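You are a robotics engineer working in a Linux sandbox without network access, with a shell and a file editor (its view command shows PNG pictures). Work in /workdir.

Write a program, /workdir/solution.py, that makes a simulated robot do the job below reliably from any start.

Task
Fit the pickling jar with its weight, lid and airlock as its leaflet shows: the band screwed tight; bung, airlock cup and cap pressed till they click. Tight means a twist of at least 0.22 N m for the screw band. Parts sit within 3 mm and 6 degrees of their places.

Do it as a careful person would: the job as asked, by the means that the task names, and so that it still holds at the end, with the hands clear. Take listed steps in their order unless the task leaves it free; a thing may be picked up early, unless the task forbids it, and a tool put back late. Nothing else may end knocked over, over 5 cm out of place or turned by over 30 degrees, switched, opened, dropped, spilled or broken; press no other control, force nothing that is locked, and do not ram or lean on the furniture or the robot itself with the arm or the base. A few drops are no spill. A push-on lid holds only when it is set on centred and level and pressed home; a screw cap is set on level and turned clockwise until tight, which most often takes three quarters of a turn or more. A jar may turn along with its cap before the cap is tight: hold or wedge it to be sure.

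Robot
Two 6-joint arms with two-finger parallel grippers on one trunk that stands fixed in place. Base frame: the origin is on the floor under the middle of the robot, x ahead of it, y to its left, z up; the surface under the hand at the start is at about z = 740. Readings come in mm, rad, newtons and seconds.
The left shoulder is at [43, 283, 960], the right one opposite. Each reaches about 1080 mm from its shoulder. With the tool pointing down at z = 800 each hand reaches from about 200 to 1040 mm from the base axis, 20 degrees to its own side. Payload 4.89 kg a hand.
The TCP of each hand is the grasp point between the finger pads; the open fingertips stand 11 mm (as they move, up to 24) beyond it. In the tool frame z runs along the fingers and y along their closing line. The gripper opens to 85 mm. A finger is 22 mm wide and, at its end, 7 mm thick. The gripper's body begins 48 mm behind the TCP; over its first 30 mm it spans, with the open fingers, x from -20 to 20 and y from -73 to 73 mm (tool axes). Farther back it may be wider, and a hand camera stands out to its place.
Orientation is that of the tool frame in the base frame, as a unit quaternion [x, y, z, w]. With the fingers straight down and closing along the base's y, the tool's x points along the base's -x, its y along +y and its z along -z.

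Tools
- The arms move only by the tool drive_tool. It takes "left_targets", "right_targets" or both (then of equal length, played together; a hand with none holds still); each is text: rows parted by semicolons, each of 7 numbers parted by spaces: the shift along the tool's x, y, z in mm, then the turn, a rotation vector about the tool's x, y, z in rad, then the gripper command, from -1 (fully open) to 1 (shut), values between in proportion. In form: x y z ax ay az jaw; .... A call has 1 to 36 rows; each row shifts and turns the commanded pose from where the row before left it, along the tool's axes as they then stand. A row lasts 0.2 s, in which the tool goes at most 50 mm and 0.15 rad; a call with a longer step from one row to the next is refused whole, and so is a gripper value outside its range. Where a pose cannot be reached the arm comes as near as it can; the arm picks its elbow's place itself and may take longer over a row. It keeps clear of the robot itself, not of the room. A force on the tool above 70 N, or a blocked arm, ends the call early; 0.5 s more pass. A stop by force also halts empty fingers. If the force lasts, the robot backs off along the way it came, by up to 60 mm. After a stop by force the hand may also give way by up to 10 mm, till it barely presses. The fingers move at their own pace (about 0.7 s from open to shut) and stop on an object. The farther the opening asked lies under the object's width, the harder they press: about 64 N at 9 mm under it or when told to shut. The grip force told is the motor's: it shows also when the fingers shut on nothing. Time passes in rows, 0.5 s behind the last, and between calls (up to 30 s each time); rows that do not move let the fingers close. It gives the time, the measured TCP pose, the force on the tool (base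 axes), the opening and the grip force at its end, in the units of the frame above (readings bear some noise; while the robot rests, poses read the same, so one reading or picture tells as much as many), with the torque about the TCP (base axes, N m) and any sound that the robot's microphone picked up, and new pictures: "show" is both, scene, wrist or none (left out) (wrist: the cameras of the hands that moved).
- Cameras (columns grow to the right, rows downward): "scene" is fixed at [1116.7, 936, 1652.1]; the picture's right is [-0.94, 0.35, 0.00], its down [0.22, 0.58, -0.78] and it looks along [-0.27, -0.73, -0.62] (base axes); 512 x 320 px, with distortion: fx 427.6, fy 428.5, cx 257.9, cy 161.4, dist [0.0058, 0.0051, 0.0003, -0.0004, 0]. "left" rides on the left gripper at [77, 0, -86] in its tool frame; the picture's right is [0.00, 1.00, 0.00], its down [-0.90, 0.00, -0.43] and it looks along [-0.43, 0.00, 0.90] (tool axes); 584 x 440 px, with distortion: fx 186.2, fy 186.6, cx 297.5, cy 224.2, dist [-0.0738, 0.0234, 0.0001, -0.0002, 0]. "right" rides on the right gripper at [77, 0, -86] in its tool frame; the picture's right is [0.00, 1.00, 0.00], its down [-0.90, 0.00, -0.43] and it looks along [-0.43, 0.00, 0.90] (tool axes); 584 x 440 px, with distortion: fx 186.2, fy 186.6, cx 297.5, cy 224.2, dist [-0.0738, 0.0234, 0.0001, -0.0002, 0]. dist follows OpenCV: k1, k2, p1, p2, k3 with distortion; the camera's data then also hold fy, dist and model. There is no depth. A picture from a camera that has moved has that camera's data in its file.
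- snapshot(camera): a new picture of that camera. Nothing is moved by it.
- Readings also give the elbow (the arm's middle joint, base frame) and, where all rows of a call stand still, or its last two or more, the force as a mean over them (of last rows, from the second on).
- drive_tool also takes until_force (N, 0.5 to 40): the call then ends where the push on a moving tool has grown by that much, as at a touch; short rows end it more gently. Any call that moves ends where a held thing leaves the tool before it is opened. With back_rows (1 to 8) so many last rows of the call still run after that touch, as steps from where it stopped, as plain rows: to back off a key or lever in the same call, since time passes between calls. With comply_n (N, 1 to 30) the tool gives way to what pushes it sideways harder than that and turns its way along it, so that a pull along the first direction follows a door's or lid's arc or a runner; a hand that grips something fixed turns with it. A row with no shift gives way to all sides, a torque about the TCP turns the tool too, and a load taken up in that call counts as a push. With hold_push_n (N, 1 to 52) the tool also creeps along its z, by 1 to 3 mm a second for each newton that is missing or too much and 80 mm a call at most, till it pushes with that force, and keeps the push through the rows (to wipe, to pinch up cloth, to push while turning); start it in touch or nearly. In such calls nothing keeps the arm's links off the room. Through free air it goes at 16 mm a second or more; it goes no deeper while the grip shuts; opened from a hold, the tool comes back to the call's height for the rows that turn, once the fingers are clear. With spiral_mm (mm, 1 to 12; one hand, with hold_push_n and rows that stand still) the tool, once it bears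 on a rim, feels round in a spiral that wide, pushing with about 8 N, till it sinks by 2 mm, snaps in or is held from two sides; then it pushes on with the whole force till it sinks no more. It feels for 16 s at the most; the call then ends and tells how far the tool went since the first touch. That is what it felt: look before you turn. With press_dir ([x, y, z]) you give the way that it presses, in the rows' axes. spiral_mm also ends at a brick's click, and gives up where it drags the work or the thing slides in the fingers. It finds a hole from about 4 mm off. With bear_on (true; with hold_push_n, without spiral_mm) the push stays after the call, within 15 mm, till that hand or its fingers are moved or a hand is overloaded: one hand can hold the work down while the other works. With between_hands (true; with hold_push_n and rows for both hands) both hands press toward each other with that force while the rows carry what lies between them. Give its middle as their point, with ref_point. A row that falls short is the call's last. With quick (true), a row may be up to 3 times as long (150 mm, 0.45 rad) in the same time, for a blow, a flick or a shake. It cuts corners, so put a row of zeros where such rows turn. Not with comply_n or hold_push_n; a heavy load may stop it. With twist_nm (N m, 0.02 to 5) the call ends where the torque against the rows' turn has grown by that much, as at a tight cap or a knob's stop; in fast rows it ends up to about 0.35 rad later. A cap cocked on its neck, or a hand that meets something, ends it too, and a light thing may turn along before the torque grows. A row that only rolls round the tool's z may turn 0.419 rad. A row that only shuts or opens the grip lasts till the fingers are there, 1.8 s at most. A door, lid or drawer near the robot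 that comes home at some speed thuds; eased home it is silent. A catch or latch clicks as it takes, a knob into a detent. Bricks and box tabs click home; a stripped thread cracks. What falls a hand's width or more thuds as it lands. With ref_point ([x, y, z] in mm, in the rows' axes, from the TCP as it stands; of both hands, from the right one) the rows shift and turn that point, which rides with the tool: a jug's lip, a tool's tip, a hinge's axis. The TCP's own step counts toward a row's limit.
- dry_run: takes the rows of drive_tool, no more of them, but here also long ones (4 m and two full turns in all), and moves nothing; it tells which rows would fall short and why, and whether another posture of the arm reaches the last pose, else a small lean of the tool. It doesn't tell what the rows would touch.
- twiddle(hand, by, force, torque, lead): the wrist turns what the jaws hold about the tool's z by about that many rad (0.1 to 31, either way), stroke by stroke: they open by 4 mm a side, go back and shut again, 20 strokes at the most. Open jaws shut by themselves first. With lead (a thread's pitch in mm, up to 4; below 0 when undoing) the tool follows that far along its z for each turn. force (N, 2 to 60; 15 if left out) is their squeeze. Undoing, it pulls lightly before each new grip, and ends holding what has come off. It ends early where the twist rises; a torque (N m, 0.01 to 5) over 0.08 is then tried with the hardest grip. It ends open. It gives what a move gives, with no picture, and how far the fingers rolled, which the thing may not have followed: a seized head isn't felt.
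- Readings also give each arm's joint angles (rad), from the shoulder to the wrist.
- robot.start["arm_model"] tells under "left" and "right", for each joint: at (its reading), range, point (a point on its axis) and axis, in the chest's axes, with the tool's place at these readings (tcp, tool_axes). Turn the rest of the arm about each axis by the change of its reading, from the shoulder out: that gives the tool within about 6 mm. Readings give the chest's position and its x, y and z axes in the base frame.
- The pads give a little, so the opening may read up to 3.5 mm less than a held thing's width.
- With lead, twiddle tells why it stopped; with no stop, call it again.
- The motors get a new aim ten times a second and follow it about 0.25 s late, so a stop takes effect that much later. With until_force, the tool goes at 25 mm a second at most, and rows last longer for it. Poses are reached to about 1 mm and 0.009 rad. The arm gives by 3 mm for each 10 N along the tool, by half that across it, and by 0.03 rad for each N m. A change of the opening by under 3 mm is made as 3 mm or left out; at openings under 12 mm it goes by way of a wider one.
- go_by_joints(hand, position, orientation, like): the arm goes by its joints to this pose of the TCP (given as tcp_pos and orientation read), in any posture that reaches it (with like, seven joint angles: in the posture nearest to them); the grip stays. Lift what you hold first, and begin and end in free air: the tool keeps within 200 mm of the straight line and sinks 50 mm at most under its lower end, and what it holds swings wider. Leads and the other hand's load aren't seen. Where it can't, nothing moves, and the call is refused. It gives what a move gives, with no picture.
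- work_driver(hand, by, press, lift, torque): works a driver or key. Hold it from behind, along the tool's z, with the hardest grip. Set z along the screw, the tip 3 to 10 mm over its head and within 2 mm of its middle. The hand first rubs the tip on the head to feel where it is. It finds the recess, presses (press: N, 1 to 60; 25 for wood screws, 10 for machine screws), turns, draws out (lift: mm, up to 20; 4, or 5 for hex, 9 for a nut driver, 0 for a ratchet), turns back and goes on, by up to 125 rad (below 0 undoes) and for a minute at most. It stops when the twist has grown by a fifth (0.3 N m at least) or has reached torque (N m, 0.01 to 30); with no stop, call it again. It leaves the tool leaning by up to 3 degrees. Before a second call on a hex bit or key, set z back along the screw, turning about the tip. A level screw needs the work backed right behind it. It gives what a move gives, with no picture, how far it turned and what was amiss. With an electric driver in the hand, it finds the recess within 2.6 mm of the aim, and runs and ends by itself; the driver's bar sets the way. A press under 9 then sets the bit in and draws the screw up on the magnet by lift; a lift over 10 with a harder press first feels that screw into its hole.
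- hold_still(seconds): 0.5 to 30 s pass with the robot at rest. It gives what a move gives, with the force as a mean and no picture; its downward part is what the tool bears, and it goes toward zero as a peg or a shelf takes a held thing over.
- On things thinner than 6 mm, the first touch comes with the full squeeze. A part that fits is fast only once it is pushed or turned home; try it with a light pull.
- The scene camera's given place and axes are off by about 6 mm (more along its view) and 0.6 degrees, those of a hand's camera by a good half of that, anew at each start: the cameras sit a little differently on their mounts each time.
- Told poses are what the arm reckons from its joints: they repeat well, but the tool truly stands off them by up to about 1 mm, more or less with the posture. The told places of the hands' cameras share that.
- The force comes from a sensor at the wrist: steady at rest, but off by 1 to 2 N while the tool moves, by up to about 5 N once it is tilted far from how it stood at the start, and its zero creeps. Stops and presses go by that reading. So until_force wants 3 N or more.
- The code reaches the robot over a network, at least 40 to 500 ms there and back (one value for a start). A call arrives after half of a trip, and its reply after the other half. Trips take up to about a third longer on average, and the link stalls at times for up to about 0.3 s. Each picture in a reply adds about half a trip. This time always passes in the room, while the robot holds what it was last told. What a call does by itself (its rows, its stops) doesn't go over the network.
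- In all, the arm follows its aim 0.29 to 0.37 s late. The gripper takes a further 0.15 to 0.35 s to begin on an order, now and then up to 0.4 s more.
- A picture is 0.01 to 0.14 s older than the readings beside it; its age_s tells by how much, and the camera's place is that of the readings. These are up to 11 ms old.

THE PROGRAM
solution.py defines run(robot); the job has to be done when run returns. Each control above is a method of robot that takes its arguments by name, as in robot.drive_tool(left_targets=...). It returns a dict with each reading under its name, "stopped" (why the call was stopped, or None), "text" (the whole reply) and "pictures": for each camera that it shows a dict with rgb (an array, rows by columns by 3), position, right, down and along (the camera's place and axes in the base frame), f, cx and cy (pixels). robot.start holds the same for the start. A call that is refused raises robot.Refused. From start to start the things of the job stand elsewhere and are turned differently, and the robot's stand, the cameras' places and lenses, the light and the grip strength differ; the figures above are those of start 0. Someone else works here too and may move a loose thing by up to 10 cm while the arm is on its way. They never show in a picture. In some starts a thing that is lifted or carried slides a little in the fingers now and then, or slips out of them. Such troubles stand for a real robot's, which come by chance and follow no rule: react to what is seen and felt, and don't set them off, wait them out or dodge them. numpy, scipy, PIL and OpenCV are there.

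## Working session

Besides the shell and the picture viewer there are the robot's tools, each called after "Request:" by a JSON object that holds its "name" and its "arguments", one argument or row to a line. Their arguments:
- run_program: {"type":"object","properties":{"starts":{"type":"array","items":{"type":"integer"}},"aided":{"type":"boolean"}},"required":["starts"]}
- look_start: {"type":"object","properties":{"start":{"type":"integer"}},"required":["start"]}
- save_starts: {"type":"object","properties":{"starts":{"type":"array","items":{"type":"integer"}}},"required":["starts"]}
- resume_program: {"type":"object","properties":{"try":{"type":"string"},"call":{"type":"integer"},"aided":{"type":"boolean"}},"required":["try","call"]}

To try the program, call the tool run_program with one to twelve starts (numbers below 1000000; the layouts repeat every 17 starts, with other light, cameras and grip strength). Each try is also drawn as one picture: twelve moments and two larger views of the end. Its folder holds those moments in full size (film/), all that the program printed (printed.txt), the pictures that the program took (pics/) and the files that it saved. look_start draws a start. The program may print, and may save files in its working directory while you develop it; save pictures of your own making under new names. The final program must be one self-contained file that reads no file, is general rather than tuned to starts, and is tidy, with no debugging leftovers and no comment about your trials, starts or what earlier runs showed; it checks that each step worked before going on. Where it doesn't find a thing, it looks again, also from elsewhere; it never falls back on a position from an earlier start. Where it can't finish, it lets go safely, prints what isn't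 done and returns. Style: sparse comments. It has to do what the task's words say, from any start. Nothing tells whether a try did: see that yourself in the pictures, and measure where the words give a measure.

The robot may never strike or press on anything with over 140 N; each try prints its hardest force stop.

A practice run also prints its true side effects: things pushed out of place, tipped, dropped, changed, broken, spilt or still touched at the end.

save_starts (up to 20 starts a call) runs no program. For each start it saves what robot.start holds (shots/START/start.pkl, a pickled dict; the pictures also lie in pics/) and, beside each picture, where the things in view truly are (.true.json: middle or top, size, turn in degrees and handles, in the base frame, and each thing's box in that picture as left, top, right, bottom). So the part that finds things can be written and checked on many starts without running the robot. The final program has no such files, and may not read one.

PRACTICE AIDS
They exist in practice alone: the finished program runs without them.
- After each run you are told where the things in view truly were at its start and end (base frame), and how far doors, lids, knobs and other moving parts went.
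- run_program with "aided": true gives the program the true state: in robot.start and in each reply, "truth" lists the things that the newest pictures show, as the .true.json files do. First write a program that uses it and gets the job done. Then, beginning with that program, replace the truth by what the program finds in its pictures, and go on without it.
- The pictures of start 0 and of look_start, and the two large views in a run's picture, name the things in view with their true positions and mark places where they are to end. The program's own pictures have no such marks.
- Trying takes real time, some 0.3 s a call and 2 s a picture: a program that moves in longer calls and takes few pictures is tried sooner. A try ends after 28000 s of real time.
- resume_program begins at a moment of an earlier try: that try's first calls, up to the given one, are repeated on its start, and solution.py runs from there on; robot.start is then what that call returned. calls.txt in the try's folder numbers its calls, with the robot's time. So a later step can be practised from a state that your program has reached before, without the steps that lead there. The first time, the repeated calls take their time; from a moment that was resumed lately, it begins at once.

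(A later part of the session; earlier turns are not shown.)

```bash
cd /workdir; cmp solution.py dev/v2_solution.py && echo same; wc -l src/*.py solution.py; ls; cat src/g_job.py
```

```text
same
    95 src/a_geom.py
   134 src/b_parts.py
    85 src/c_kin.py
   136 src/d_view.py
   158 src/e_fit.py
   276 src/e_table.py
   180 src/f_hand.py
   470 src/g_job.py
  1544 solution.py
  3078 total
dev
pics
runs
shots
solution.py
src
start0
v
class Job:
    """The steps of the leaflet."""

    TIGHT, PITCH = 0.36, 4
    BACK = frame(-130 * UP)
    STANDING = (0, -10, 10, -20, 20, -30, 30, -40)
    LYING = (-45, -60, -75, -90, 90, 75, 60, 45)
    NUDGES = [0.65 * k ** 0.5 * np.array([np.cos(2.4 * k), np.sin(2.4 * k)]) for k in range(18)]
    STATIONS = [(800, 260, 960, yaw, 0) for yaw in (2.2, 1.1, 0, -1.1, -2.2)]
    STATIONS += [(780, 120, 970, 0, -0.2), (900, 160, 950, 0, 0.35), (780, 410, 950, 0, 0)]

    def __init__(self, robot):
        self.robot, self.reading, self.heard = robot, robot.start, ""
        self.table = Table()
        self.jar, *self.parts = self.table.parts
        self.follower, self.weight, self.lid, self.band, self.bung, self.cup, self.bell, self.cap = self.parts
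        self.base = dict(zip(self.parts, [self.jar] * 3 + [self.lid] * 2 + [self.bung] + [self.cup] * 2))
        self.hands = left, right = Hand(self, "left"), Hand(self, "right")
        left.other, right.other = right, left
        self.surveys, self.reached, self.shunned = 0, np.eye(4), []

    def locate_leaflet(self):
        """The leaflet is the one tall thing in the arms' way; it is looked for from above."""
        views = {hand: [] for hand in self.hands}
        for y in (330, 250):
            for hand in self.hands:
                hand.move(shifted(hand.pose, UP * max(1080 - hand.pose[2, 3], 0)))
                for x, z, lean in ((720, 1090, -0.15), (860, 1080, 0.15)):
                    hand.move(frame((x, hand.sign * y, z), tool_axes(0, lean)))
                    views[hand].append(hand.look())
            self.table.find_leaflet(sum(views.values(), [View(self.robot.start["pictures"]["scene"])]))
            if self.table.leaflet is not None:
                return views
        raise Trouble("the leaflet is not in sight")

    def survey(self):
        """Looks over the whole table, each time from other places; the first time it also calibrates the cameras."""
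        first = self.table.leaflet is None
        views = self.locate_leaflet() if first else {hand: [] for hand in self.hands}
        top = max(part.seat + part.height for part in self.parts[:len(self.table.stack)])
        shift = np.array([(0, 0, 0), (-45, 50, 0), (20, -45, 0)][self.surveys % 3]) + max(top - 920, 0) * UP
        self.surveys += 1
        for hand in self.hands:
            hand.other.park()
            hand.set_opening(FULL_OPENING)
            for *place, yaw, lean in self.STATIONS:
                pose = frame((place + shift) * [1, hand.sign, 1], tool_axes(hand.sign * yaw, lean))
                if hand.can_stand(pose):
                    hand.travel(pose)
                    views[hand].append(hand.look())
            if first:
                hand.mount = find_mount(views[hand])
                views[hand] = [View(view.picture, hand.mount, view.tool, view.bodies) for view in views[hand]]
        if first:
            self.table.find_leaflet(sum(views.values(), []))
        self.table.take_stock(sum(views.values(), []))
        if first:
            for hand in self.hands:
                hand.trim_camera(self.table.height_error(views[hand]))

    def inspect(self, hand, part, axes):
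        """Measures a part from two sides, if possible with the tool's axes as given; returns the views."""
        hand.other.park()
        views = []
        for side in (-1, 1):
            rays = [(side * u, v, 1) for u, v in ((0.3, -0.35), (0.6, -0.1), (0, -0.5), (0.75, 0.15), (0.6, -0.6))]
            spots = [carry(CAMERA, distance * unit(ray)) for distance in (135, 160, 190, 240) for ray in rays]
            turns = [axes] + [tool_axes(yaw, lean) for lean in (0, -0.4, 0.4) for yaw in (0, 1.6, -1.6, 2.7, -2.7)]
            poses = np.array([frame(part.top - turn @ spot, turn) for turn in turns for spot in spots])
            clear = hand.can_stand(poses) & (hand.lowest(poses) > part.top[2] + 5)
            eyes = (poses @ CAMERA)[:, :3, 3]
            for view in views:
                clear &= unit(eyes - part.top) @ unit(view.pose[:3, 3] - part.top) < np.cos(0.35)
            shows_end = part.deep and part.lifted and side * unit(eyes - part.middle) @ part.pose[:3, 2] > 0.55
            if clear.any():
                hand.travel(poses[np.argmax(clear * (1 + 2 * self.table.past_jar(part.middle, eyes) + shows_end))])
                views.append(hand.look())
        seen = self.table.measure(part, views) if views else None
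        if seen is None:
            raise Lost(f"the {part.name} is not where it was")
        if len(views) > 1 and not part.clear:
            hand.trim_camera(0.5 * carry(seen - part.pose, UP * part.centre)[2])
        return views

    def look_at(self, part):
        self.inspect(min(self.hands, key=lambda hand: norm(hand.arm.base - part.top)), part, DOWN)

    def offset(self, part):
        """How far the part is from the jar's axis."""
        return norm((part.middle - self.jar.top)[:2])

    def is_on(self, part):
        """Whether the part has found its way onto the jar, fastened or not."""
        level = part.tilt < (0.35 if part is self.bung else 0.12)
        return level and self.offset(part) < 6 and part.pose[2, 3] < part.entered + 2.5

    def options(self, hand, part, at, hold, opening):
        """Tool poses all round a part that rests at a pose, and what each costs."""
        poses = at @ np.array([turned(k * np.pi / 18) for k in range(36)]) @ inv(hold)
        rise = max(part.entry + 22 - at[2, 3], 30) if at[2, 3] > TABLE + 80 else 45
        path = np.array([shifted(poses, share * rise * UP) for share in (0, 0.4, 1)])
        centres, radii = hand.balls(path, opening)
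        room = (self.table.distance(centres, part) - radii).min(-1)
        floor = min(carry(at, part.skin())[:, 2].min(), TRAY_FLOOR)
        height = (centres[0, ..., 2] - np.where(radii > 10, radii + 24, radii)).min(-1) - floor
        (q, *_), reachable = hand.arm.joints(path)
        lean = np.arccos(np.clip(-poses[:, 2, 2], -1, 1))
        cost = 2 * np.maximum(10 - room.min(0), 0) + 0.5 * np.maximum(25 - room[-1], 0)
        cost += 10 * lean * (1 + lean) + 6 * np.maximum(-poses[:, 2, 0], 0) + 25 * abs(poses[:, 2, 1]) + hand.strain(q)
        cost += sum(12 * (norm((poses - failed) * [1, 1, 1, 0.02], axis=(1, 2)) < 0.9) for failed in self.shunned)
        return poses, np.where(reachable.all(0) & (room.min(0) > 0) & (height > 1), cost, np.inf)

    def choose(self, part, at, grip, leans, hands, then=None):
        """The best cost, hand and tool pose for a part at that pose; the hold must also suit the pose then."""
        best = np.inf, None, None
        for hand in hands:
            for hold in map(grip.hold, leans):
                poses, cost = self.options(hand, part, at, hold, grip.opening)
                if then is not None and cost.min() < best[0]:
                    cost = cost + self.options(hand, part, then, hold, grip.width + 5)[1].min()
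                if cost.min() < best[0]:
                    best = cost.min(), hand, poses[cost.argmin()]
        return best

    def reach_for(self, part, grip, leans, opening, then=None):
        """Brings the best hand over the part; returns it and its pose at the part."""
        _, hand, pose = self.choose(part, part.pose, grip, leans, self.hands, then)
        if hand:
            self.reached = pose
            hand.set_opening(opening)
            views = self.inspect(hand, part, pose[:3, :3])
            if self.is_on(part):
                part.pose = frame(part.middle - UP * part.height / 2)
            elif part.top[2] < TABLE + 80:
                self.table.find_sockets(part, views)
            _, hand, pose = self.choose(part, part.pose, grip, leans, [hand], then)
        if not hand:
            raise Cramped(f"no hand can get at the {part.name}")
        self.reached = pose
        hand.travel(shifted(pose, 30 * UP if pose[2, 3] > TABLE + 80 else 45 * UP))
        return hand, pose

    def grasp(self, part, grip, leans, then=None):
        """Closes a hand on the part and returns that hand."""
        hand, pose = self.reach_for(part, grip, leans, grip.opening, then)
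        above = carry(part.pose, part.skin())[:, 2].max() - carry(part.pose, UP * grip.height)[2] + grip.inset + 4
        for gap, pace in ((above, 10), (0, 2.5)):
            if hand.follow([shifted(pose, gap * UP)], pace, until_force=4):
                tips = [(0, s * (hand.opening / 2 + 4), fingertip(hand.opening) - 2) for s in (-1, 1)]
                self.table.bumps.extend(carry(pose, tips))
                raise Trouble(f"the fingers met something at the {part.name}")
            if gap and not self.table.confirm(part, hand.look()):
                raise Trouble(f"the {part.name} has been moved")
        hand.settle(pose)
        hand.tare()
        if not hand.close_on(grip):
            raise Trouble(f"the fingers missed the {part.name}")
        hand.hold = inv(hand.pose) @ part.pose
        hand.hold[1, 3] = 0
        return hand

    def pick(self, part, grip, leans, then=None):
        """Lifts the part in a hold that suits its next pose; returns the hand."""
        hand = self.grasp(part, grip, leans, then)
        part.pose, hand.sight = hand.pose @ hand.hold, hand.look()
        if not self.table.confirm(part, hand.sight):
            raise Trouble(f"the {part.name} sits badly in the fingers")
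        hand.load, part.lifted = part, True
        hand.move(shifted(hand.pose, 45 * UP), pace=15)
        return hand

    def check_hold(self, hand):
        """Notes and returns how far the load has slid along the fingers."""
        part, view = hand.load, hand.look(at_load=True)
        slide, score = match_held(part, hand.hold, hand.sight, view)
        if part.clear and score < 0.42:
            return 0  # it hardly shows against some backgrounds, so touch has to tell
        if score < 0.33:
            raise Trouble(f"the {part.name} has shifted in the fingers")
        if slide:
            hand.hold, hand.sight = shifted(hand.hold, slide * UP), view
        return slide

    def release(self, hand, part):
        """Opens only a little at first, so that the fingers guide the part as it settles."""
        hand.load, part.pose = None, hand.pose @ hand.hold
        for play in (2.2, hand.grip.slack):
            hand.set_opening(hand.grip.width + play)
        hand.move(shifted(hand.pose, UP * (part.height - hand.grip.height + 28)), pace=12)

    def set_down(self, hand, *goals):
        """Lowers the load until it rests, at the handiest of those poses."""
        poses, costs = zip(*[self.options(hand, hand.load, goal, hand.hold, hand.grip.opening) for goal in goals])
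        pose = np.concatenate(poses)[np.argmin(costs)]
        hand.travel(shifted(pose, 45 * UP))
        hand.move(shifted(pose, 14 * UP), pace=10)
        hand.shift(-24 * UP, 1.5, until_force=3.5)
        self.release(hand, hand.load)

    def leans(self, pose):
        return self.STANDING if pose[2, 2] > 0.8 else self.LYING

    def meeting(self, giver, hold):
        """Poses over the table at which one hand offers its load and the other takes it in that hold."""
        taker = giver.other
        mine, theirs = gripper_balls(giver.grip.opening), gripper_balls(taker.opening)
        links = [giver.hold @ turned(k * np.pi / 36) @ inv(hold) for k in range(72)]
        radii = mine[:, 3:] + theirs[:, 3]
        gaps = np.array([(cdist(mine[:, :3], carry(link, theirs[:, :3])) - radii).min() for link in links])
        links = np.array(links)[gaps == ndimage.maximum_filter(gaps, 45, mode="wrap")]
        turns = [tool_axes(-giver.sign * (1.57 + yaw), 1.1 + lean) @ rotation(roll * UP)
                 for yaw, lean, roll in lattice((3, 3, 8), (0.3, 0.15, 0.37))]
        offers = np.array([frame((x, 0, z), turn) for turn in turns for x in (680, 780) for z in (1050, 1150)])
        pairs = np.stack([np.repeat(offers, len(links), 0), (offers[:, None] @ links).reshape(-1, 4, 4)], 1)
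        cost = 0
        for hand, poses in zip((giver, taker), pairs.swapaxes(0, 1)):
            (q, q_back), reachable = hand.arm.joints(np.array([poses, poses @ self.BACK]))
            facing = hand.sign * poses[:, 1, 2] < -0.3
            cost = cost + np.where(reachable.all(0) & facing, hand.strain(q) + 10 * abs(q - q_back).max(1), np.inf)
        for offer, take in pairs[np.argsort(cost)[:np.isfinite(cost).sum()]]:
            if all(hand.room(np.array([pose, pose @ self.BACK]), alone=True).min() > 20
                   for hand, pose in ((giver, offer), (taker, take))):
                return offer, take
        raise Trouble("the hands cannot meet")

    def pass_over(self, giver, grip, lean=-30):
        """Passes the load to the other hand, which is returned."""
        part, taker = giver.load, giver.other
        taker.set_opening(grip.width + 20)
        offer, take = self.meeting(giver, grip.hold(lean))
        giver.travel(offer)
        taker.travel(take @ self.BACK)
        take = shifted(take, self.check_hold(giver) * offer[:3, 2])
        taker.move(take @ frame(-25 * UP), pace=20)
        taken = not taker.follow([take], 2.5, until_force=5) and taker.close_on(grip)
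        if taken:
            taker.load, taker.hold, giver.load = part, inv(taker.pose) @ giver.pose @ giver.hold, None
        idle = giver if taken else taker
        idle.set_opening((giver.grip if taken else grip).width + 14)
        idle.move(idle.pose @ self.BACK, pace=20)
        idle.park()
        if not taken:
            raise Trouble(f"the {taker.side} hand missed the {part.name}")
        return taker

    def stand_up(self, part):
        """Takes a part by its foot, passes it to the other hand and sets it down upright."""
        hand = self.pass_over(self.pick(part, part.foot_grip, (180, 160, -160, 115, -115, 90, -90)), part.grip)
        goals = [frame(spot) for spot in self.table.bare_spots(part, (760, hand.sign * 150, TABLE))]
        part.pose = goals[0]
        self.set_down(hand, *goals)

    def lay_clear(self, part, seat):
        """Moves a part that can't go straight to the jar to a bare spot, in a pose from which it can."""
        grip, leans, rests = part.grip, self.leans(part.pose), part.rests[:1]
        if part is self.cup:
            grip, leans, rests = part.foot_grip, (-90, 90, -135, 135), part.rests[1::3]

        def cost(goal):
            there = self.choose(part, part.pose, grip, leans, self.hands, goal)[0]
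            if np.isinf(there):
                return there
            return there + self.choose(part, goal, part.grip, self.leans(goal), self.hands, seat)[0]

        spots = self.table.bare_spots(part, (part.middle + self.jar.top) / 2)
        goal = min((shifted(rest, spot) for spot in spots for rest in rests), key=cost)
        if part is not self.cup and np.isinf(cost(goal)):
            self.stand_up(part)
        else:
            self.set_down(self.pick(part, grip, leans, goal), goal)

    def fetch(self, part, seat):
        """Picks the part up; if no hand can, it is looked at closely, and then laid elsewhere."""
        for count in range(4):
            if count == 1:
                self.look_at(part)
            elif count:
                self.lay_clear(part, seat)
            with suppress(Cramped):
                return self.pick(part, part.grip, self.leans(part.pose), seat)
        raise Trouble(f"no hand can take the {part.name} to the jar")

    def set_on(self, part):
        """Picks the part up and lowers it onto what is already fitted."""
        below = self.base[part]
        seat = frame((*below.top[:2], part.entered))
        hand = self.fetch(part, seat)
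        poses, cost = self.options(hand, part, seat, hand.hold, part.grip.width + 5)
        axes = poses[cost.argmin(), :3, :3]
        spin = axes @ hand.hold[:3, :3]
        self.inspect(hand, below, axes)

        def over(height, nudge=(0, 0)):
            return frame((*(below.top[:2] + nudge), height), spin) @ inv(hand.hold)

        rubs = part in (self.bung, self.cup, self.cap)
        hand.travel(over(part.entry + 22))
        for nudge in self.NUDGES:
            hand.move(over(part.entry + 12, nudge), pace=10)
            self.check_hold(hand)
            hand.settle(over(part.entry + 4, nudge), pace=10)
            hand.shift(UP * (part.seat - part.entry - 7), 1.5, until_force=8.5 if rubs else 3.5)
            if (hand.pose @ hand.hold)[2, 3] < part.entered:
                break
        else:
            hand.shift(UP * (part.entry + 22 - (hand.pose @ hand.hold)[2, 3]), 10)
            raise Trouble(f"the {part.name} does not go in")
        if part is self.bung:
            self.click_home(hand)  # standing loose, it tips easily
        self.release(hand, part)
        part.pose = frame((*below.top[:2], part.seat + 2))
        if part is not self.follower:
            self.inspect(hand, part, hand.pose[:3, :3])
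            if not self.is_on(part):
                raise Trouble(f"the {part.name} sits askew")

    def centre(self, part):
        """Grips the follower's stem crosswise and circles it, so that the neck nudges the weight to the middle."""
        hand = self.grasp(self.jar, Grip(10, 130, 3.5, 7), (0,))
        hand.set_opening(17)
        pose = hand.pose @ turned(np.copysign(np.pi / 2, -hand.arm.inward * hand.joints[5]))
        pose[:2, 3] = self.jar.top[:2]
        hand.settle(pose)
        hand.set_opening(0)
        hand.move(*[shifted(pose, rotation(k * np.pi / 6 * UP) @ (2.8, 0, 1.5)) for k in range(14)], pace=1.6)
        hand.settle(shifted(pose, 1.5 * UP), 1.6)
        hand.shift(-3 * UP, 1, until_force=3.5)
        hand.set_opening(17)
        hand.move(shifted(hand.pose, 35 * UP), pace=12)
        self.table.measure(self.jar, self.inspect(hand, part, hand.pose[:3, :3]))
        if self.offset(part) > 2.5:
            raise Trouble(f"the {part.name} is off the middle")

    def click_home(self, hand):
        """Presses down until something clicks, and eases off again."""
        for _ in range(24):
            if "snap" in self.heard or hand.force[2] > 53:
                break
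            hand.shift([*np.clip(0.1 * hand.force[:2], -0.4, 0.4), -3], 1.5)
        hand.bear(0)

    def press_top(self, part):
        hand, pose = self.reach_for(part, Grip(0, part.height + 1, 0), (0, -10, 10, -20, 20), 0)
        hand.settle(shifted(pose, 7 * UP), 10)
        hand.tare()
        if not hand.shift(-17 * UP, 1.5, until_force=3.5):
            raise Trouble(f"the fingers missed the {part.name}")
        self.click_home(hand)
        hand.shift(25 * UP, 12)
        self.check_fast(hand, part, "snap" in self.heard)

    def press_held(self, part):
        hand = self.grasp(part, part.grip, (0, -10, 10, -20, 20))
        self.click_home(hand)
        self.release(hand, part)
        self.check_fast(hand, part, "snap" in self.heard)

    def regrip(self, hand, turn):
        """Lets go of the band, turns the wrist and takes hold again at the proper height."""
        hand.bear(0)
        hand.set_opening(self.band.grip.width + 10)
        hand.shift(UP * (self.band.seat + 2 - (hand.pose @ hand.hold)[2, 3]), 10)
        hand.send([(0, 0, 0, 0, 0, turn / 16)] * (16 if turn else 0))
        hand.tare()
        hand.set_opening(self.band.grip.width - 10)

    def tighten(self, hand):
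        """Bears down, so that the jar stays put, and turns in small steps; returns the greatest twist."""
        twist = 0
        for push in (17, 17, 17, 23, 29, 35):
            hand.bear(push)
            hand.send([(0, 0, 0, 0, 0, 0.04), np.zeros(6), np.zeros(6)])
            twist = max(twist, hand.torque[2])
            if twist > self.TIGHT or (push > 17 and twist < 0.13):
                break
        hand.bear(0)
        return twist

    def screw(self, band):
        hand = self.grasp(band, band.grip, (0,))
        twist = 0
        for _ in range(6):
            at = hand.arm.inward * hand.joints[5]
            if at > 2:
                self.regrip(hand, -2.75 - at)
                at = -2.75
            hand.bear(7)
            if hand.send([(0, 0, 0.09 * self.PITCH / (2 * np.pi), 0, 0, 0.09)] * int((2.55 - at) / 0.09), twist_nm=0.1):
                self.regrip(hand, 0)
                twist = self.tighten(hand)
                if twist > 0.13:
                    break
        hand.bear(0)
        self.release(hand, band)
        self.check_fast(hand, band, twist > 0.28)

    def check_fast(self, hand, part, felt):
        """The click or the twist must have been felt, and the part must be seen level at its height."""
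        part.pose = frame((*part.middle[:2], part.seat + 1))
        self.inspect(hand, part, hand.pose[:3, :3])
        if not felt or part.pose[2, 3] > part.seat + 5 or part.tilt > 0.105:
            raise Trouble(f"the {part.name} is not fast")

    def let_go(self):
        """Puts back what is held, opens the fingers and lifts the hands."""
        for hand in self.hands:
            if hand.load:
                self.set_down(hand, hand.load.pose)
            elif hand.pose[2, 3] < 1000:
                if hand.read("grip_force") > 3:
                    hand.set_opening(hand.read("grip_width") + 8)
                hand.shift(45 * UP, 12)

    def search(self, part):
        """Looks on the jar if the part may have ended there, and else over the whole table."""
        if self.jar.pose is not None and (part.pose is None or self.offset(part) < 40):
            part.pose = frame((*self.jar.top[:2], part.seat + 6))
            with suppress(Lost):
                return self.look_at(part)
        part.pose = None
        self.survey()

    def attempt(self, part):
        if part.pose is None or self.jar.pose is None:
            raise Lost(f"the {part.name if part.pose is None else 'jar'} is not in sight")
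        if not self.is_on(part):
            self.set_on(part)
        if part is self.weight or (part is self.follower and self.offset(part) > 1.2):
            self.centre(part)
        elif part is self.band:
            self.screw(part)
        elif part in (self.bung, self.cap):
            self.press_top(part)
        elif part is self.cup:
            self.press_held(part)

    def fit(self, part):
        self.heard, self.shunned, self.table.bumps, lost = "", [], [], False
        for count in range(1, 10):
            try:
                if count > 1:
                    self.let_go()
                if lost:
                    self.search(part)
                self.attempt(part)
                self.table.stack.append(part)
                return self.table.place(part, part.pose)
            except Trouble as trouble:
                print(f"Trying again: {trouble}.")
                self.shunned.append(self.reached)
                lost = isinstance(trouble, Lost) or count % 3 == 0
        raise Trouble(f"the {part.name} could not be fitted")


def run(robot):
    job = Job(robot)
    try:
        job.survey()
        for part in job.parts:
            job.fit(part)
        print("The jar is fitted.")
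    except Exception as trouble:
        missing = ", ".join(part.name for part in job.parts if part not in job.table.stack)
        print(f"Stopped: {trouble}. Not fitted: {missing}.")
        with suppress(Trouble, robot.Refused):
            job.let_go()
    if job.table.leaflet is not None:
        for hand in job.hands:
            with suppress(Trouble, robot.Refused):
                hand.park()
```

```bash
cd /workdir; cat src/a_geom.py src/b_parts.py
```

```text
"""Fits the pickling jar: follower, weight, lid, band, bung, airlock cup, bell and cap.

Lengths are in mm and angles in rad; places are in the base frame unless a name says otherwise.
"""
from contextlib import suppress
from dataclasses import dataclass
from functools import cache, cached_property, lru_cache
from itertools import combinations, pairwise

import cv2
import numpy as np
from numpy.linalg import inv, norm
from scipy import ndimage, optimize
from scipy.spatial import ConvexHull, cKDTree
from scipy.spatial.distance import cdist
from scipy.spatial.transform import Rotation

TABLE = 740.0
TRAY_FLOOR, TRAY_RIM = TABLE + 6, TABLE + 12
UP = np.array([0.0, 0.0, 1.0])
DOWN = np.diag([-1.0, 1.0, -1.0])
FULL_OPENING = 85.2
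CAMERA = np.array([[0, -0.903, -0.43, 77], [1, 0, 0, 0], [0, -0.43, 0.903, -86], [0, 0, 0, 1]])


class Trouble(Exception):
    """A step did not work."""


class Lost(Trouble):
    """A part is not where it was thought to be."""


class Cramped(Trouble):
    """No hand can get at a part."""


def unit(v):
    v = np.asarray(v, float)
    return v / np.maximum(norm(v, axis=-1, keepdims=True), 1e-9)


def rotation(vector):
    return Rotation.from_rotvec(vector).as_matrix()


def rotation_vector(matrix):
    return Rotation.from_matrix(matrix).as_rotvec()


def angle_between(a, b):
    return float(np.arccos(np.clip(unit(a) @ unit(b), -1, 1)))


def frame(place=(0, 0, 0), axes=np.eye(3)):
    pose = np.eye(4)
    pose[:3, :3], pose[:3, 3] = axes, place
    return pose


def turned(angle, place=(0, 0, 0)):
    """A frame turned about z."""
    return frame(place, rotation(angle * UP))


def shifted(pose, by):
    pose = np.array(pose, float)
    pose[..., :3, 3] += by
    return pose


def carry(pose, points):
    return np.asarray(points, float) @ pose[:3, :3].T + pose[:3, 3]


def lattice(counts, steps):
    """Points at these steps round the origin, so many to each side."""
    return np.mgrid[tuple(slice(-n, n + 1) for n in counts)].reshape(len(counts), -1).T * steps


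def in_batches(function, items, size):
    """The function's results for all the items, worked out a few at a time to spare memory."""
    return np.concatenate([function(items[i:i + size]) for i in range(0, len(items), size)])


def tool_axes(yaw, lean=0.0):
    """Fingers down; a positive lean lowers the camera's side."""
    return rotation([0, 0, yaw]) @ rotation([0, -lean, 0]) @ DOWN


def fingertip(opening):
    """How far the fingertips stand beyond the TCP."""
    return np.sqrt(57.3 ** 2 - (36.8 - (FULL_OPENING - opening) / 2) ** 2) - 32.9


@dataclass
class Grip:
    """Fingers this far apart, whose tips reach inset past the point of a part's axis at height."""

    width: float
    height: float
    inset: float
    slack: float = 11  # how much wider they open

    @property
    def opening(self):
        return self.width + self.slack

    def hold(self, degrees):
        """The part's pose in the tool frame when the fingers lean so far from its axis."""
        lean = np.radians(degrees)
        pad = [np.clip(9 * np.sin(lean), -6, 6) * (abs(degrees) < 50), 0, fingertip(self.width) - self.inset]
        axes = tool_axes(0, lean)
        return inv(frame(UP * self.height - axes @ pad, axes))


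@dataclass(eq=False)
class Part:
    """A round thing, whose pose has its origin at the foot and its z along the axis."""

    name: str
    colour: tuple  # as in View.colours, the brightness relative to the wood's
    outline: list  # half a section, anticlockwise, as (radius, height)
    seat: float = TABLE  # height of the foot when fitted
    entry: float = TABLE  # height of the foot where it first meets the part below
    entered: float = TABLE  # a foot lower than this has found its way in
    grip: Grip = None
    foot_grip: Grip = None  # for turning it over
    clear: bool = False
    deep: bool = False  # its mouth, at the foot, looks dark
    least: float = 0.42  # the agreement with close views at which it counts as seen
    pose: np.ndarray = None
    lifted: bool = False  # it may since have fallen, any way up

    BORDER = 30

    def __post_init__(self):
        self.outline = np.array(self.outline, float)
        self.radius, self.height = self.outline.max(0)
        self.rims = [(r, z) for r, z in self.outline if r > 0]
        self.flanks = [(a, b) for a, b in pairwise(self.outline) if b[1] > a[1]]
        size = np.array([self.height + 2 * self.BORDER, self.radius + self.BORDER])
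        solid = np.zeros((4 * size).astype(int) + 1, np.uint8)
        cv2.fillPoly(solid, [np.round(4 * (self.outline + [0, self.BORDER])).astype(np.int32)], 1)
        self.field = (ndimage.distance_transform_edt(1 - solid) - ndimage.distance_transform_edt(solid)) / 4
        heights, radii = np.nonzero(solid)
        self.centre = np.average(heights, weights=radii) / 4 - self.BORDER  # the height of the centre of mass
        self.reversible = abs(self.centre - self.height / 2) < 0.5

    @cached_property
    def rests(self):
        """Poses in which it can rest with its centre over the origin; upright comes first."""
        corners = np.vstack([self.outline, self.outline * [-1, 1]]) - [0, self.centre]
        poses = [frame()]
        for (a, b), (out, up, depth) in zip(corners[(hull := ConvexHull(corners)).simplices], hull.equations):
            alike = up < -0.99 or (up > 0.99 and self.reversible)
            if self.grip and out > -0.01 and not alike and a @ (b - a) < 0 < b @ (b - a):
                lying = frame(-depth * UP, rotation([0, np.arctan2(out, -up), 0])) @ frame(-self.centre * UP)
                poses += [turned(k * np.pi / 12) @ lying for k in range(24 if out > 0.01 else 1)]
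        return poses

    @cached_property
    def leanings(self):
        """Poses in which it may lean on something with its centre over the origin."""
        poses = []
        for tilt in (0.3, 0.6, 0.9, 1.2, 1.95, 2.25, 2.55, 2.85)[:4 if self.reversible else 8]:
            axes = rotation([0, tilt, 0])
            pose = frame((-axes[0, 2] * self.centre, 0, -(self.skin() @ axes[2]).min()), axes)
            poses += [turned(turn) @ pose for turn in np.arange(0, 2 * np.pi, 0.24 / np.sin(tilt))]
        return poses

    @property
    def top(self):
        return carry(self.pose, [0, 0, self.height])

    @property
    def middle(self):
        return carry(self.pose, [0, 0, self.height / 2])

    @property
    def tilt(self):
        return angle_between(self.pose[:3, 2], UP)

    def distance(self, points):
        """Signed distance to the surface from points in the part's own frame."""
        r, z = np.hypot(points[..., 0], points[..., 1]), points[..., 2]
        near_r, near_z = np.minimum(r, self.radius + self.BORDER), np.clip(z, -self.BORDER, self.height + self.BORDER)
        near = self.field[(4 * (near_z + self.BORDER)).astype(int), (4 * near_r).astype(int)]
        return near + np.hypot(r - near_r, z - near_z)

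    def skin(self, count=12):
        """Points on the rims of the outline, in the part's own frame."""
        turn = np.linspace(0, 2 * np.pi, count, endpoint=False)
        r, z = self.outline[:, :1], self.outline[:, 1:]
        return np.stack([r * np.cos(turn), r * np.sin(turn), z + 0 * turn], -1).reshape(-1, 3)


def make_sockets():
    """The rings on the airlock's tray."""
    return [Part("wide socket", None, [(7.7, 0), (12.3, 0), (12.3, 11), (7.7, 11)]),
            Part("tall socket", None, [(4.3, 0), (9.3, 0), (9.3, 17), (4.3, 17)])]


def make_parts():
    """The jar, then its parts in the leaflet's order."""
    return [
        Part("jar", (0.04, -0.58, 0.06),
             [(0, 0), (45, 0), (45, 88), (26.5, 112), (26.5, 135), (23.5, 135), (23.5, 112), (42, 88), (0, 88)],
             clear=True),
        Part("follower", (-0.42, -0.65, -0.1), [(0, 0), (22, 0), (22, 3), (5, 3), (5, 40.5), (0, 40.5)],
             832, 875, 837, Grip(10, 35.5, 5.5, 6), Grip(44, 1.5, 7)),
        Part("weight", (0.05, -0.02, -0.25), [(7.3, 0), (21, 0), (21, 26), (7.3, 26)],
             836, 875, 866, Grip(42, 21.5, 4.5), Grip(42, 2, 7)),
        Part("lid", (0.02, -0.03, 0.2),
             [(7.8, 6), (18.3, 6), (18.3, 0), (22, 0), (22, 6), (26.5, 6), (26.5, 8.3),
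              (13.3, 8.3), (13.3, 21), (7.8, 21)],
             869, 875, 872, Grip(26.6, 16.5, 4.5), Grip(53, 7, 5), least=0.57),
        Part("band", (0.17, -0.45, -0.45), [(27, 0), (29.2, 0), (29.2, 16), (19.8, 16), (19.8, 14), (27, 14)],
             864, 878, 872, Grip(58.5, 10.5, 5.5), Grip(58.5, 5.5, 5.5)),
        Part("bung", (0.72, -0.32, -0.7), [(4.2, 0), (7.5, 0), (8.5, 11), (12.3, 11), (12.2, 20.7), (4.2, 20.7)],
             880, 890, 889, Grip(24.6, 16.5, 4.5), Grip(16.5, -1, 7)),
        Part("cup", (0.04, -0.05, 0.14),
             [(0, 0), (3.7, 0), (3.7, 18.3), (17, 18.3), (17, 66.4), (15.5, 66.4), (15.5, 20), (0, 20)],
             883, 901, 893, Grip(34, 48, 8), Grip(7.4, 4, 5), clear=True),
        Part("bell", (-0.48, 0.38, -0.3), [(10.5, 0), (12, 0), (12, 40.4), (0, 40.4), (0, 39), (10.5, 39)],
             904, 949, 929, Grip(24, 36.5, 4.5), Grip(24, 6, 6), deep=True),
        Part("cap", (0.17, -1.1, 0.1), [(17.5, 0), (20, 0), (20, 12.8), (0, 12.8), (0, 11), (17.5, 11)],
             941, 949, 945, Grip(40, 8.5, 4.5), Grip(40, 4, 4.5)),
    ]
```

```bash
cd /workdir; cat src/f_hand.py; cat dev/aid2.py; cat dev/t_off.py; cat dev/build.sh; ls runs
```

```text
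class Hand:
    """One arm with its gripper and camera."""

    MARGIN = 18

    def __init__(self, job, side):
        self.job, self.side = job, side
        self.sign = 1 if side == "left" else -1
        self.arm = Arm(side, job.reading["arm_model"][side], job.reading["chest position"])
        self.opening = FULL_OPENING
        self.load = self.grip = self.hold = self.sight = self.other = None
        self.mount = np.eye(4)
        self.tare()

    def read(self, name):
        return np.array(self.job.reading[f"{self.side}_{name}"], float)

    @property
    def pose(self):
        return frame(self.read("tcp_pos"), Rotation.from_quat(self.read("orientation")).as_matrix())

    @property
    def joints(self):
        return np.delete(self.read("joint angles"), 2)

    @property
    def force(self):
        return self.read("wrist_force") - self.zero[0]

    @property
    def torque(self):
        return self.read("torque") - self.zero[1]

    def tare(self):
        self.zero = self.read("wrist_force"), self.read("torque")

    def trim_camera(self, error):
        """Corrects the camera's place along the fingers, after it has shown a resting part that much too high."""
        self.mount = shifted(self.mount, error * CAMERA[2, :3])

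    def look(self, at_load=False):
        picture = self.job.robot.snapshot(camera=self.side)["pictures"][self.side]
        load = [carry(self.hold, self.load.skin())] if self.load and not at_load else []
        return View(picture, self.mount, self.pose, gripper_hulls(self.read("grip_width")) + load)

    def send(self, rows, **options):
        """Plays the rows and tells whether they were stopped."""
        jaw = np.clip(1 - (self.opening + 0.5) / 43, -1, 1)
        for first in range(0, len(rows), 36):
            text = ";".join(" ".join(f"{v:.5f}" for v in (*row, jaw)) for row in rows[first:first + 36])
            reply = self.job.reading = self.job.robot.drive_tool(**{f"{self.side}_targets": text}, **options)
            self.job.heard += str(reply.get("heard", ""))
            if self.load and "held thing" in (reply["stopped"] or ""):
                part, self.load = self.load, None
                part.pose = self.pose @ self.hold
                raise Lost(f"the {part.name} left the fingers")
            if reply["stopped"]:
                return True
        return False

    def follow(self, poses, pace=40, **options):
        """Goes through the poses in straight lines, at most pace mm a row."""
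        rows, here = [], self.pose
        for pose in poses:
            shift, turn = pose[:3, 3] - here[:3, 3], rotation_vector(here[:3, :3].T @ pose[:3, :3])
            count = int(max(norm(shift) / pace, norm(turn) / 0.145)) + 1
            shift, turn = shift @ here[:3, :3] / count, turn / count
            rows += [(*(shift @ rotation(turn * i)), *turn) for i in range(count)]
            here = pose
        return self.send(rows, **options)

    def move(self, *poses, pace=40):
        stopped = self.follow(poses, pace)
        if stopped or norm(self.pose[:3, 3] - poses[-1][:3, 3]) > 12:
            raise Trouble(f"the {self.side} arm was held up")

    def shift(self, by, pace=40, **options):
        return self.follow([shifted(self.pose, by)], pace, **options)

    def settle(self, pose, pace=40):
        """Goes to the pose and trims what is left of the error."""
        for _ in range(4):
            self.move(pose, pace=pace)
            if norm((self.pose - pose)[:2, 3]) < 0.4:
                break

    def bear(self, force):
        """Moves up or down until the hand presses with that force."""
        floor = self.pose[2, 3] - 4
        for _ in range(5):
            missing = force - self.force[2]
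            if abs(missing) < 1.5 + force / 10 or (missing > 0 and self.pose[2, 3] < floor):
                break
            self.shift(-0.48 * missing * UP, 3)

    def set_opening(self, opening):
        self.opening = min(opening, FULL_OPENING)
        self.send([np.zeros(6)])

    def close_on(self, grip):
        """Shuts the fingers and tells whether they found the width that they should."""
        self.grip = grip
        self.set_opening(grip.width - 10)
        return self.opening + 1.2 < self.read("grip_width") < grip.width + 2.5

    def balls(self, poses, opening, points=()):
        """Centres and radii of balls that cover the arm, the gripper and points in the tool frame."""
        balls = np.vstack([gripper_balls(opening), np.pad(np.reshape(points, (-1, 3)), ((0, 0), (0, 1)))])
        centres = np.einsum("...ij,nj->...ni", poses[..., :3, :3], balls[:, :3]) + poses[..., None, :3, 3]
        links, link_radii = self.arm.link_balls(self.arm.joints(poses)[0])
        return np.concatenate([centres, links], -2), np.concatenate([balls[:, 3], link_radii + 6])

    def room(self, poses, alone=False):
        """The clearance of arm and load at each pose; alone, the other arm does not count."""
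        centres, radii = self.balls(poses, self.opening, carry(self.hold, self.load.skin()) if self.load else ())
        distance = self.job.table.distance(centres, self.load or self.other.load)
        distance = np.minimum(distance, centres[..., 2] - TABLE - 15)
        return ((distance if alone else np.minimum(distance, self.other.distance(centres))) - radii).min(-1)

    def lowest(self, poses):
        """The height of the lowest point of fingers and load at each pose."""
        centres, radii = self.balls(poses, self.opening, carry(self.hold, self.load.skin()) if self.load else ())
        return (centres[..., 2] - radii).min(-1)

    def can_stand(self, poses):
        return self.arm.joints(poses)[1] & (self.room(poses) > 14)

    def strain(self, q):
        """A cost for joint angles far from the present ones or near the wrist's dead point."""
        return norm(q - self.joints, axis=-1) + 20 * np.maximum(abs(q[..., 4] - np.pi / 2) - 0.8, 0)

    def distance(self, points):
        """How far each point is from this arm, with a wide berth."""
        body = carry(self.pose, [(0, 0, z) for z in range(-270, 1, 45)] + [CAMERA[:3, 3]])
        centres = np.vstack([self.arm.link_balls(self.joints)[0], body])
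        return cKDTree(centres).query(points, distance_upper_bound=200)[0] - 85

    def waypoints(self, pose):
        """Reachable joint angles at and over a pose."""
        inward = unit((self.arm.base - pose[:3, 3]) * [1, 1, 0])
        shifts = [np.zeros(3), -40 * pose[:3, 2], -90 * pose[:3, 2] + 40 * UP]
        shifts += [up * UP + back * inward for up in (35, 80, 140, 210, 290) for back in (0, up / 2)]
        q, reachable = self.arm.joints(np.array([shifted(pose, s) for s in shifts]))
        return [q[0]] + list(q[1:][reachable[1:]])

    def route(self, goal):
        """The shortest clear way to the goal over a few waypoints, as poses."""
        first, last = self.waypoints(self.pose), self.waypoints(goal)
        high = self.arm.joints(np.array([frame((x, self.sign * 280, 1130), DOWN) for x in (600, 780)]))[0]
        nodes = np.array(first + last + list(high))
        places = self.arm.poses(nodes)[:, :3, 3]
        a, b = 0, len(first)
        ends = np.clip(self.room(np.array([self.pose, goal])), -3, 8) - 2

        def length(i, j):
            return max(norm(places[i] - places[j]), 260 * abs(nodes[i] - nodes[j]).max())

        def stretch(i, j, step):
            return self.arm.poses(np.linspace(nodes[i], nodes[j], int(length(i, j) / step) + 2))

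        @cache
        def clear(i, j):
            poses = stretch(i, j, 12)
            wanted = [end + 0.15 * norm(poses[:, :3, 3] - places[k], axis=1) for end, k in zip(ends, (a, b))]
            return (self.room(poses) >= np.minimum(np.min(wanted, 0), self.MARGIN)).all()

        ways = [list(dict.fromkeys([a, i, *via, j, b])) for i in range(b) for j in range(b, b + len(last))
                for via in ([], [len(nodes) - 2], [len(nodes) - 1])]
        for way in sorted(ways, key=lambda way: sum(length(*pair) + 5 for pair in pairwise(way))):
            if all(clear(*pair) for pair in pairwise(way)):
                return [pose for pair in pairwise(way) for pose in stretch(*pair, 33)][1:]
        raise Trouble(f"no clear way for the {self.side} arm")

    def travel(self, goal):
        self.move(*self.route(goal), pace=48)

    def park(self):
        rest = frame((520, self.sign * 520, 1090), DOWN)
        if norm(self.pose - rest) > 10:
            self.travel(rest)
import pickle,sys,contextlib,time
NAMES={'jar':'pickling jar','follower':'pickle follower','weight':'stone weight','lid':'pickling lid','band':'screw band','bung':'rubber bung','cup':'airlock cup','bell':'airlock bell','cap':'airlock cap'}
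class Capped(BaseException): pass
class Spy:
    CALLS,SECS=1250,2300
    def __init__(s,robot):
        s.r=robot; s.start=robot.start; s.Refused=robot.Refused; s.n=0; s.truth={}; s.log=[]; s.job=None; s.t=0; s.up(robot.start)
        s.keep(robot.start['pictures']['scene'],None,'scene',robot.start)
    def up(s,r):
        for t in r.get('truth') or []: s.truth[t['name']]=t
    def chain(s):
        f=sys._getframe(2); c=[]; part=None
        while f and f.f_code.co_name not in('run','real_run'):
            n=f.f_code.co_name
            if n not in('send','follow','attempt','fit','look','w'): c.append(n)
            if part is None and hasattr(f.f_locals.get('part'),'name') and n!='send': part=f.f_locals['part'].name
            f=f.f_back
        return c,part
    def count(s):
        s.n+=1
        if s.n>s.CALLS or s.t>s.SECS: raise Capped()
    def drive_tool(s,**k):
        s.count(); r=s.r.drive_tool(**k); s.t=r['time_s']; side='left' if 'left_targets' in k else 'right'; c,p=s.chain(); A=np.array
        print('  c%d %.1f %s %s'%(s.n,s.t,side[0],'<'.join(c[:3])),A(r[side+'_tcp_pos']),'F',A(r[side+'_wrist_force']),'T%.2f'%r[side+'_torque'][2],'w%.1f/%.0f'%(r[side+'_grip_width'],r[side+'_grip_force']),'q%.2f'%r[side+'_joint angles'][6],(r['stopped'] or '')[:40],r.get('heard') or '')
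        return r
    def keep(s,p,side,tag,r):
        e=dict(tag=tag,side=side,pic={k:v for k,v in p.items() if k!='rgb'},png=cv2.imencode('.png',p['rgb'])[1],truth=r.get('truth'),all=dict(s.truth),t=s.t,call=s.n)
        if side:
            h=s.job.hands[side=='right']; e.update(pose=h.pose,width=float(h.read('grip_width')),load=h.load and h.load.name,hold=None if h.hold is None else h.hold.copy(),mount=h.mount,poses={q.name:q.pose for q in s.job.table.parts+s.job.table.sockets})
        s.log.append(e)
    def snapshot(s,camera):
        s.count(); r=s.r.snapshot(camera=camera); s.up(r); c,p=s.chain()
        tag={'locate_leaflet':'high','grasp':'approach','pick':'held','check_hold':'over'}.get(c[0],c[0])+(' '+p if p and c[0]!='survey' else '')
        s.keep(r['pictures'][camera],camera,tag,r); t=s.truth.get(NAMES.get(p))
        print('P%d c%d %.1f %s %s'%(len(s.log)-1,s.n,s.t,camera[0],tag),(t['centre'],t['tilt'],t['foot_top_z']) if t and c[0]!='survey' else '',r.get('heard') or '')
        return r
def err(spy,part,pose):
    t=spy.truth.get(NAMES.get(part.name)); m=carry(pose,UP*part.height/2); tilt=np.degrees(angle_between(pose[:3,2],UP))
    return '%s tilt %.0f'%(m.round(1),tilt)+(' ERR %s %.0f'%((m-t['centre']).round(1),tilt-t['tilt']) if t else '')
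real_run=run
def run(robot):
    np.set_printoptions(suppress=True,precision=1,linewidth=200)
    spy=Spy(robot); G=globals(); keep={}
    def wrap(o,n,after):
        f=keep[o if o is not G else None,n]=G[n] if o is G else getattr(o,n)
        def w(*a,**k):
            r=f(*a,**k); after(r,*a); return r
        G.__setitem__(n,w) if o is G else setattr(o,n,w)
    caller=lambda: sys._getframe(3).f_code.co_name
    wrap(Job,'__init__',lambda r,job,_: setattr(spy,'job',job))
    for n in('match_level','match_resting'): wrap(G,n,lambda r,part,*a: caller()!='find' and print('   M',caller(),part.name,'%.2f'%r[0],err(spy,part,r[1])))
    wrap(G,'match_held',lambda r,part,hold,a,v: print('   held %.2f %.2f'%r,err(spy,part,v.tool@shifted(hold,r[0]*UP))))
    wrap(Job,'inspect',lambda r,job,hand,part,axes: print('   insp',len(r),part.name,err(spy,part,part.pose),'mz %.1f'%(CAMERA[2,:3]@hand.mount[:3,3])))
    wrap(G,'find_mount',lambda r,v: print('   mount',r[:3,3],rotation_vector(r[:3,:3])*1000))
    wrap(Table,'take_stock',lambda r,t,v: [print('   stock',p.name,None if p.pose is None else err(spy,p,p.pose)) for p in t.parts])
    wrap(Job,'fit',lambda r,job,part: print('FITTED',part.name,spy.t))
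    end='END'
    with open('log.txt','w') as f, contextlib.redirect_stdout(f):
        try: real_run(spy)
        except Capped: end='CAPPED'
        except Exception:
            import traceback; end=traceback.format_exc()
        print(end)
    for (o,n),f in keep.items(): G.__setitem__(n,f) if o is None else setattr(o,n,f)
    pickle.dump(spy.log,open('log.pkl','wb'))
    print(' | '.join(l.strip()[14:] if l.startswith('Try') else l.strip() for l in open('log.txt') if l.startswith(('Trying','Stopped','The jar')))[:500],end[-300:],spy.n)
exec(open('/workdir/dev/dv.py').read())
for run in RUNS:
    L=load(run); i=[k for k,e in enumerate(L) if e['tag']=='over bell']
    if not i: continue
    o=L[i[-1]]; a=[e for e in L[i[-1]:] if e['tag']=='inspect bell']
    if not a: continue
    c=lambda e,n: np.array(e['all'][NAMES[n]]['centre'])
    if c(a[0],'bell')[2]>930 or c(a[0],'bell')[2]<920: continue
    R=o['pose'][:3,:3]; y=unit(R[:,1]*[1,1,0]); x=np.cross(y,-UP); B=np.array([x,y])
    print(run[-3:],'lean %3.0f'%np.degrees(np.arccos(-R[2,2])),'tilt',o['all']['airlock bell']['tilt'],'over',(B@(c(o,'bell')-c(o,'cup'))).round(1),'after',(B@(c(a[1],'bell')-c(a[1],'cup'))).round(1),'end',(B@(c(L[-1],'bell')-c(L[-1],'cup'))).round(1),'%.1f'%norm((c(L[-1],'bell')-c(L[-1],'cup'))[:2]),'| weight-jar %.1f weight-fol %.1f'%(norm((c(L[-1],'weight')-c(L[-1],'jar'))[:2]),norm((c(L[-1],'weight')-c(L[-1],'follower'))[:2])))
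#!/bin/bash
# usage: build.sh [extra dev files]
cd /workdir; python3 - "$@" <<'P'
import glob,sys
open('solution.py','w').write('\n\n\n'.join(open(f).read().strip('\n') for f in sorted(glob.glob('src/*.py'))+sys.argv[1:])+'\n')
P
python3 -c "import ast;ast.parse(open('solution.py').read())"
002_start5
003_start0
004_start0
005_start6
006_start6
007_start6
008_start6
009_start6
010_start6
011_start2
013_start102
013_start103
013_start111
014_start204
014_start205
014_start206
014_start207
014_start208
014_start209
014_start210
014_start211
014_start212
014_start213
014_start216
014_start218
015_start307
016_start306
016_start308
016_start312
016_start313
016_start315
016_start316
016_start317
016_start318
016_start319
016_start320
016_start321
016_start322
017_start306
017_start316
018_start312
018_start316
019_start408
019_start409
019_start410
019_start411
019_start412
019_start413
019_start416
019_start417
019_start418
019_start421
019_start423
019_start424
020_start423
020_start425
020_start426
020_start427
020_start428
020_start429
020_start430
020_start431
020_start432
020_start436
020_start437
020_start439
021_start510
021_start511
021_start512
021_start515
021_start516
021_start518
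021_start519
021_start520
021_start523
021_start524
021_start525
021_start526
022_start529
022_start530
022_start533
022_start534
022_start537
022_start540
023_start544
023_start545
023_start546
023_start547
023_start548
023_start551
023_start553
023_start554
023_start555
023_start556
023_start558
023_start560
024_start561
024_start566
024_start567
024_start568
024_start569
024_start573
024_start574
024_start576
025_start612
025_start613
025_start614
025_start615
025_start616
025_start621
025_start622
025_start623
025_start626
025_start628
026_start612
026_start629
026_start634
026_start635
026_start636
026_start637
026_start638
026_start641
026_start642
026_start643
026_start644
```

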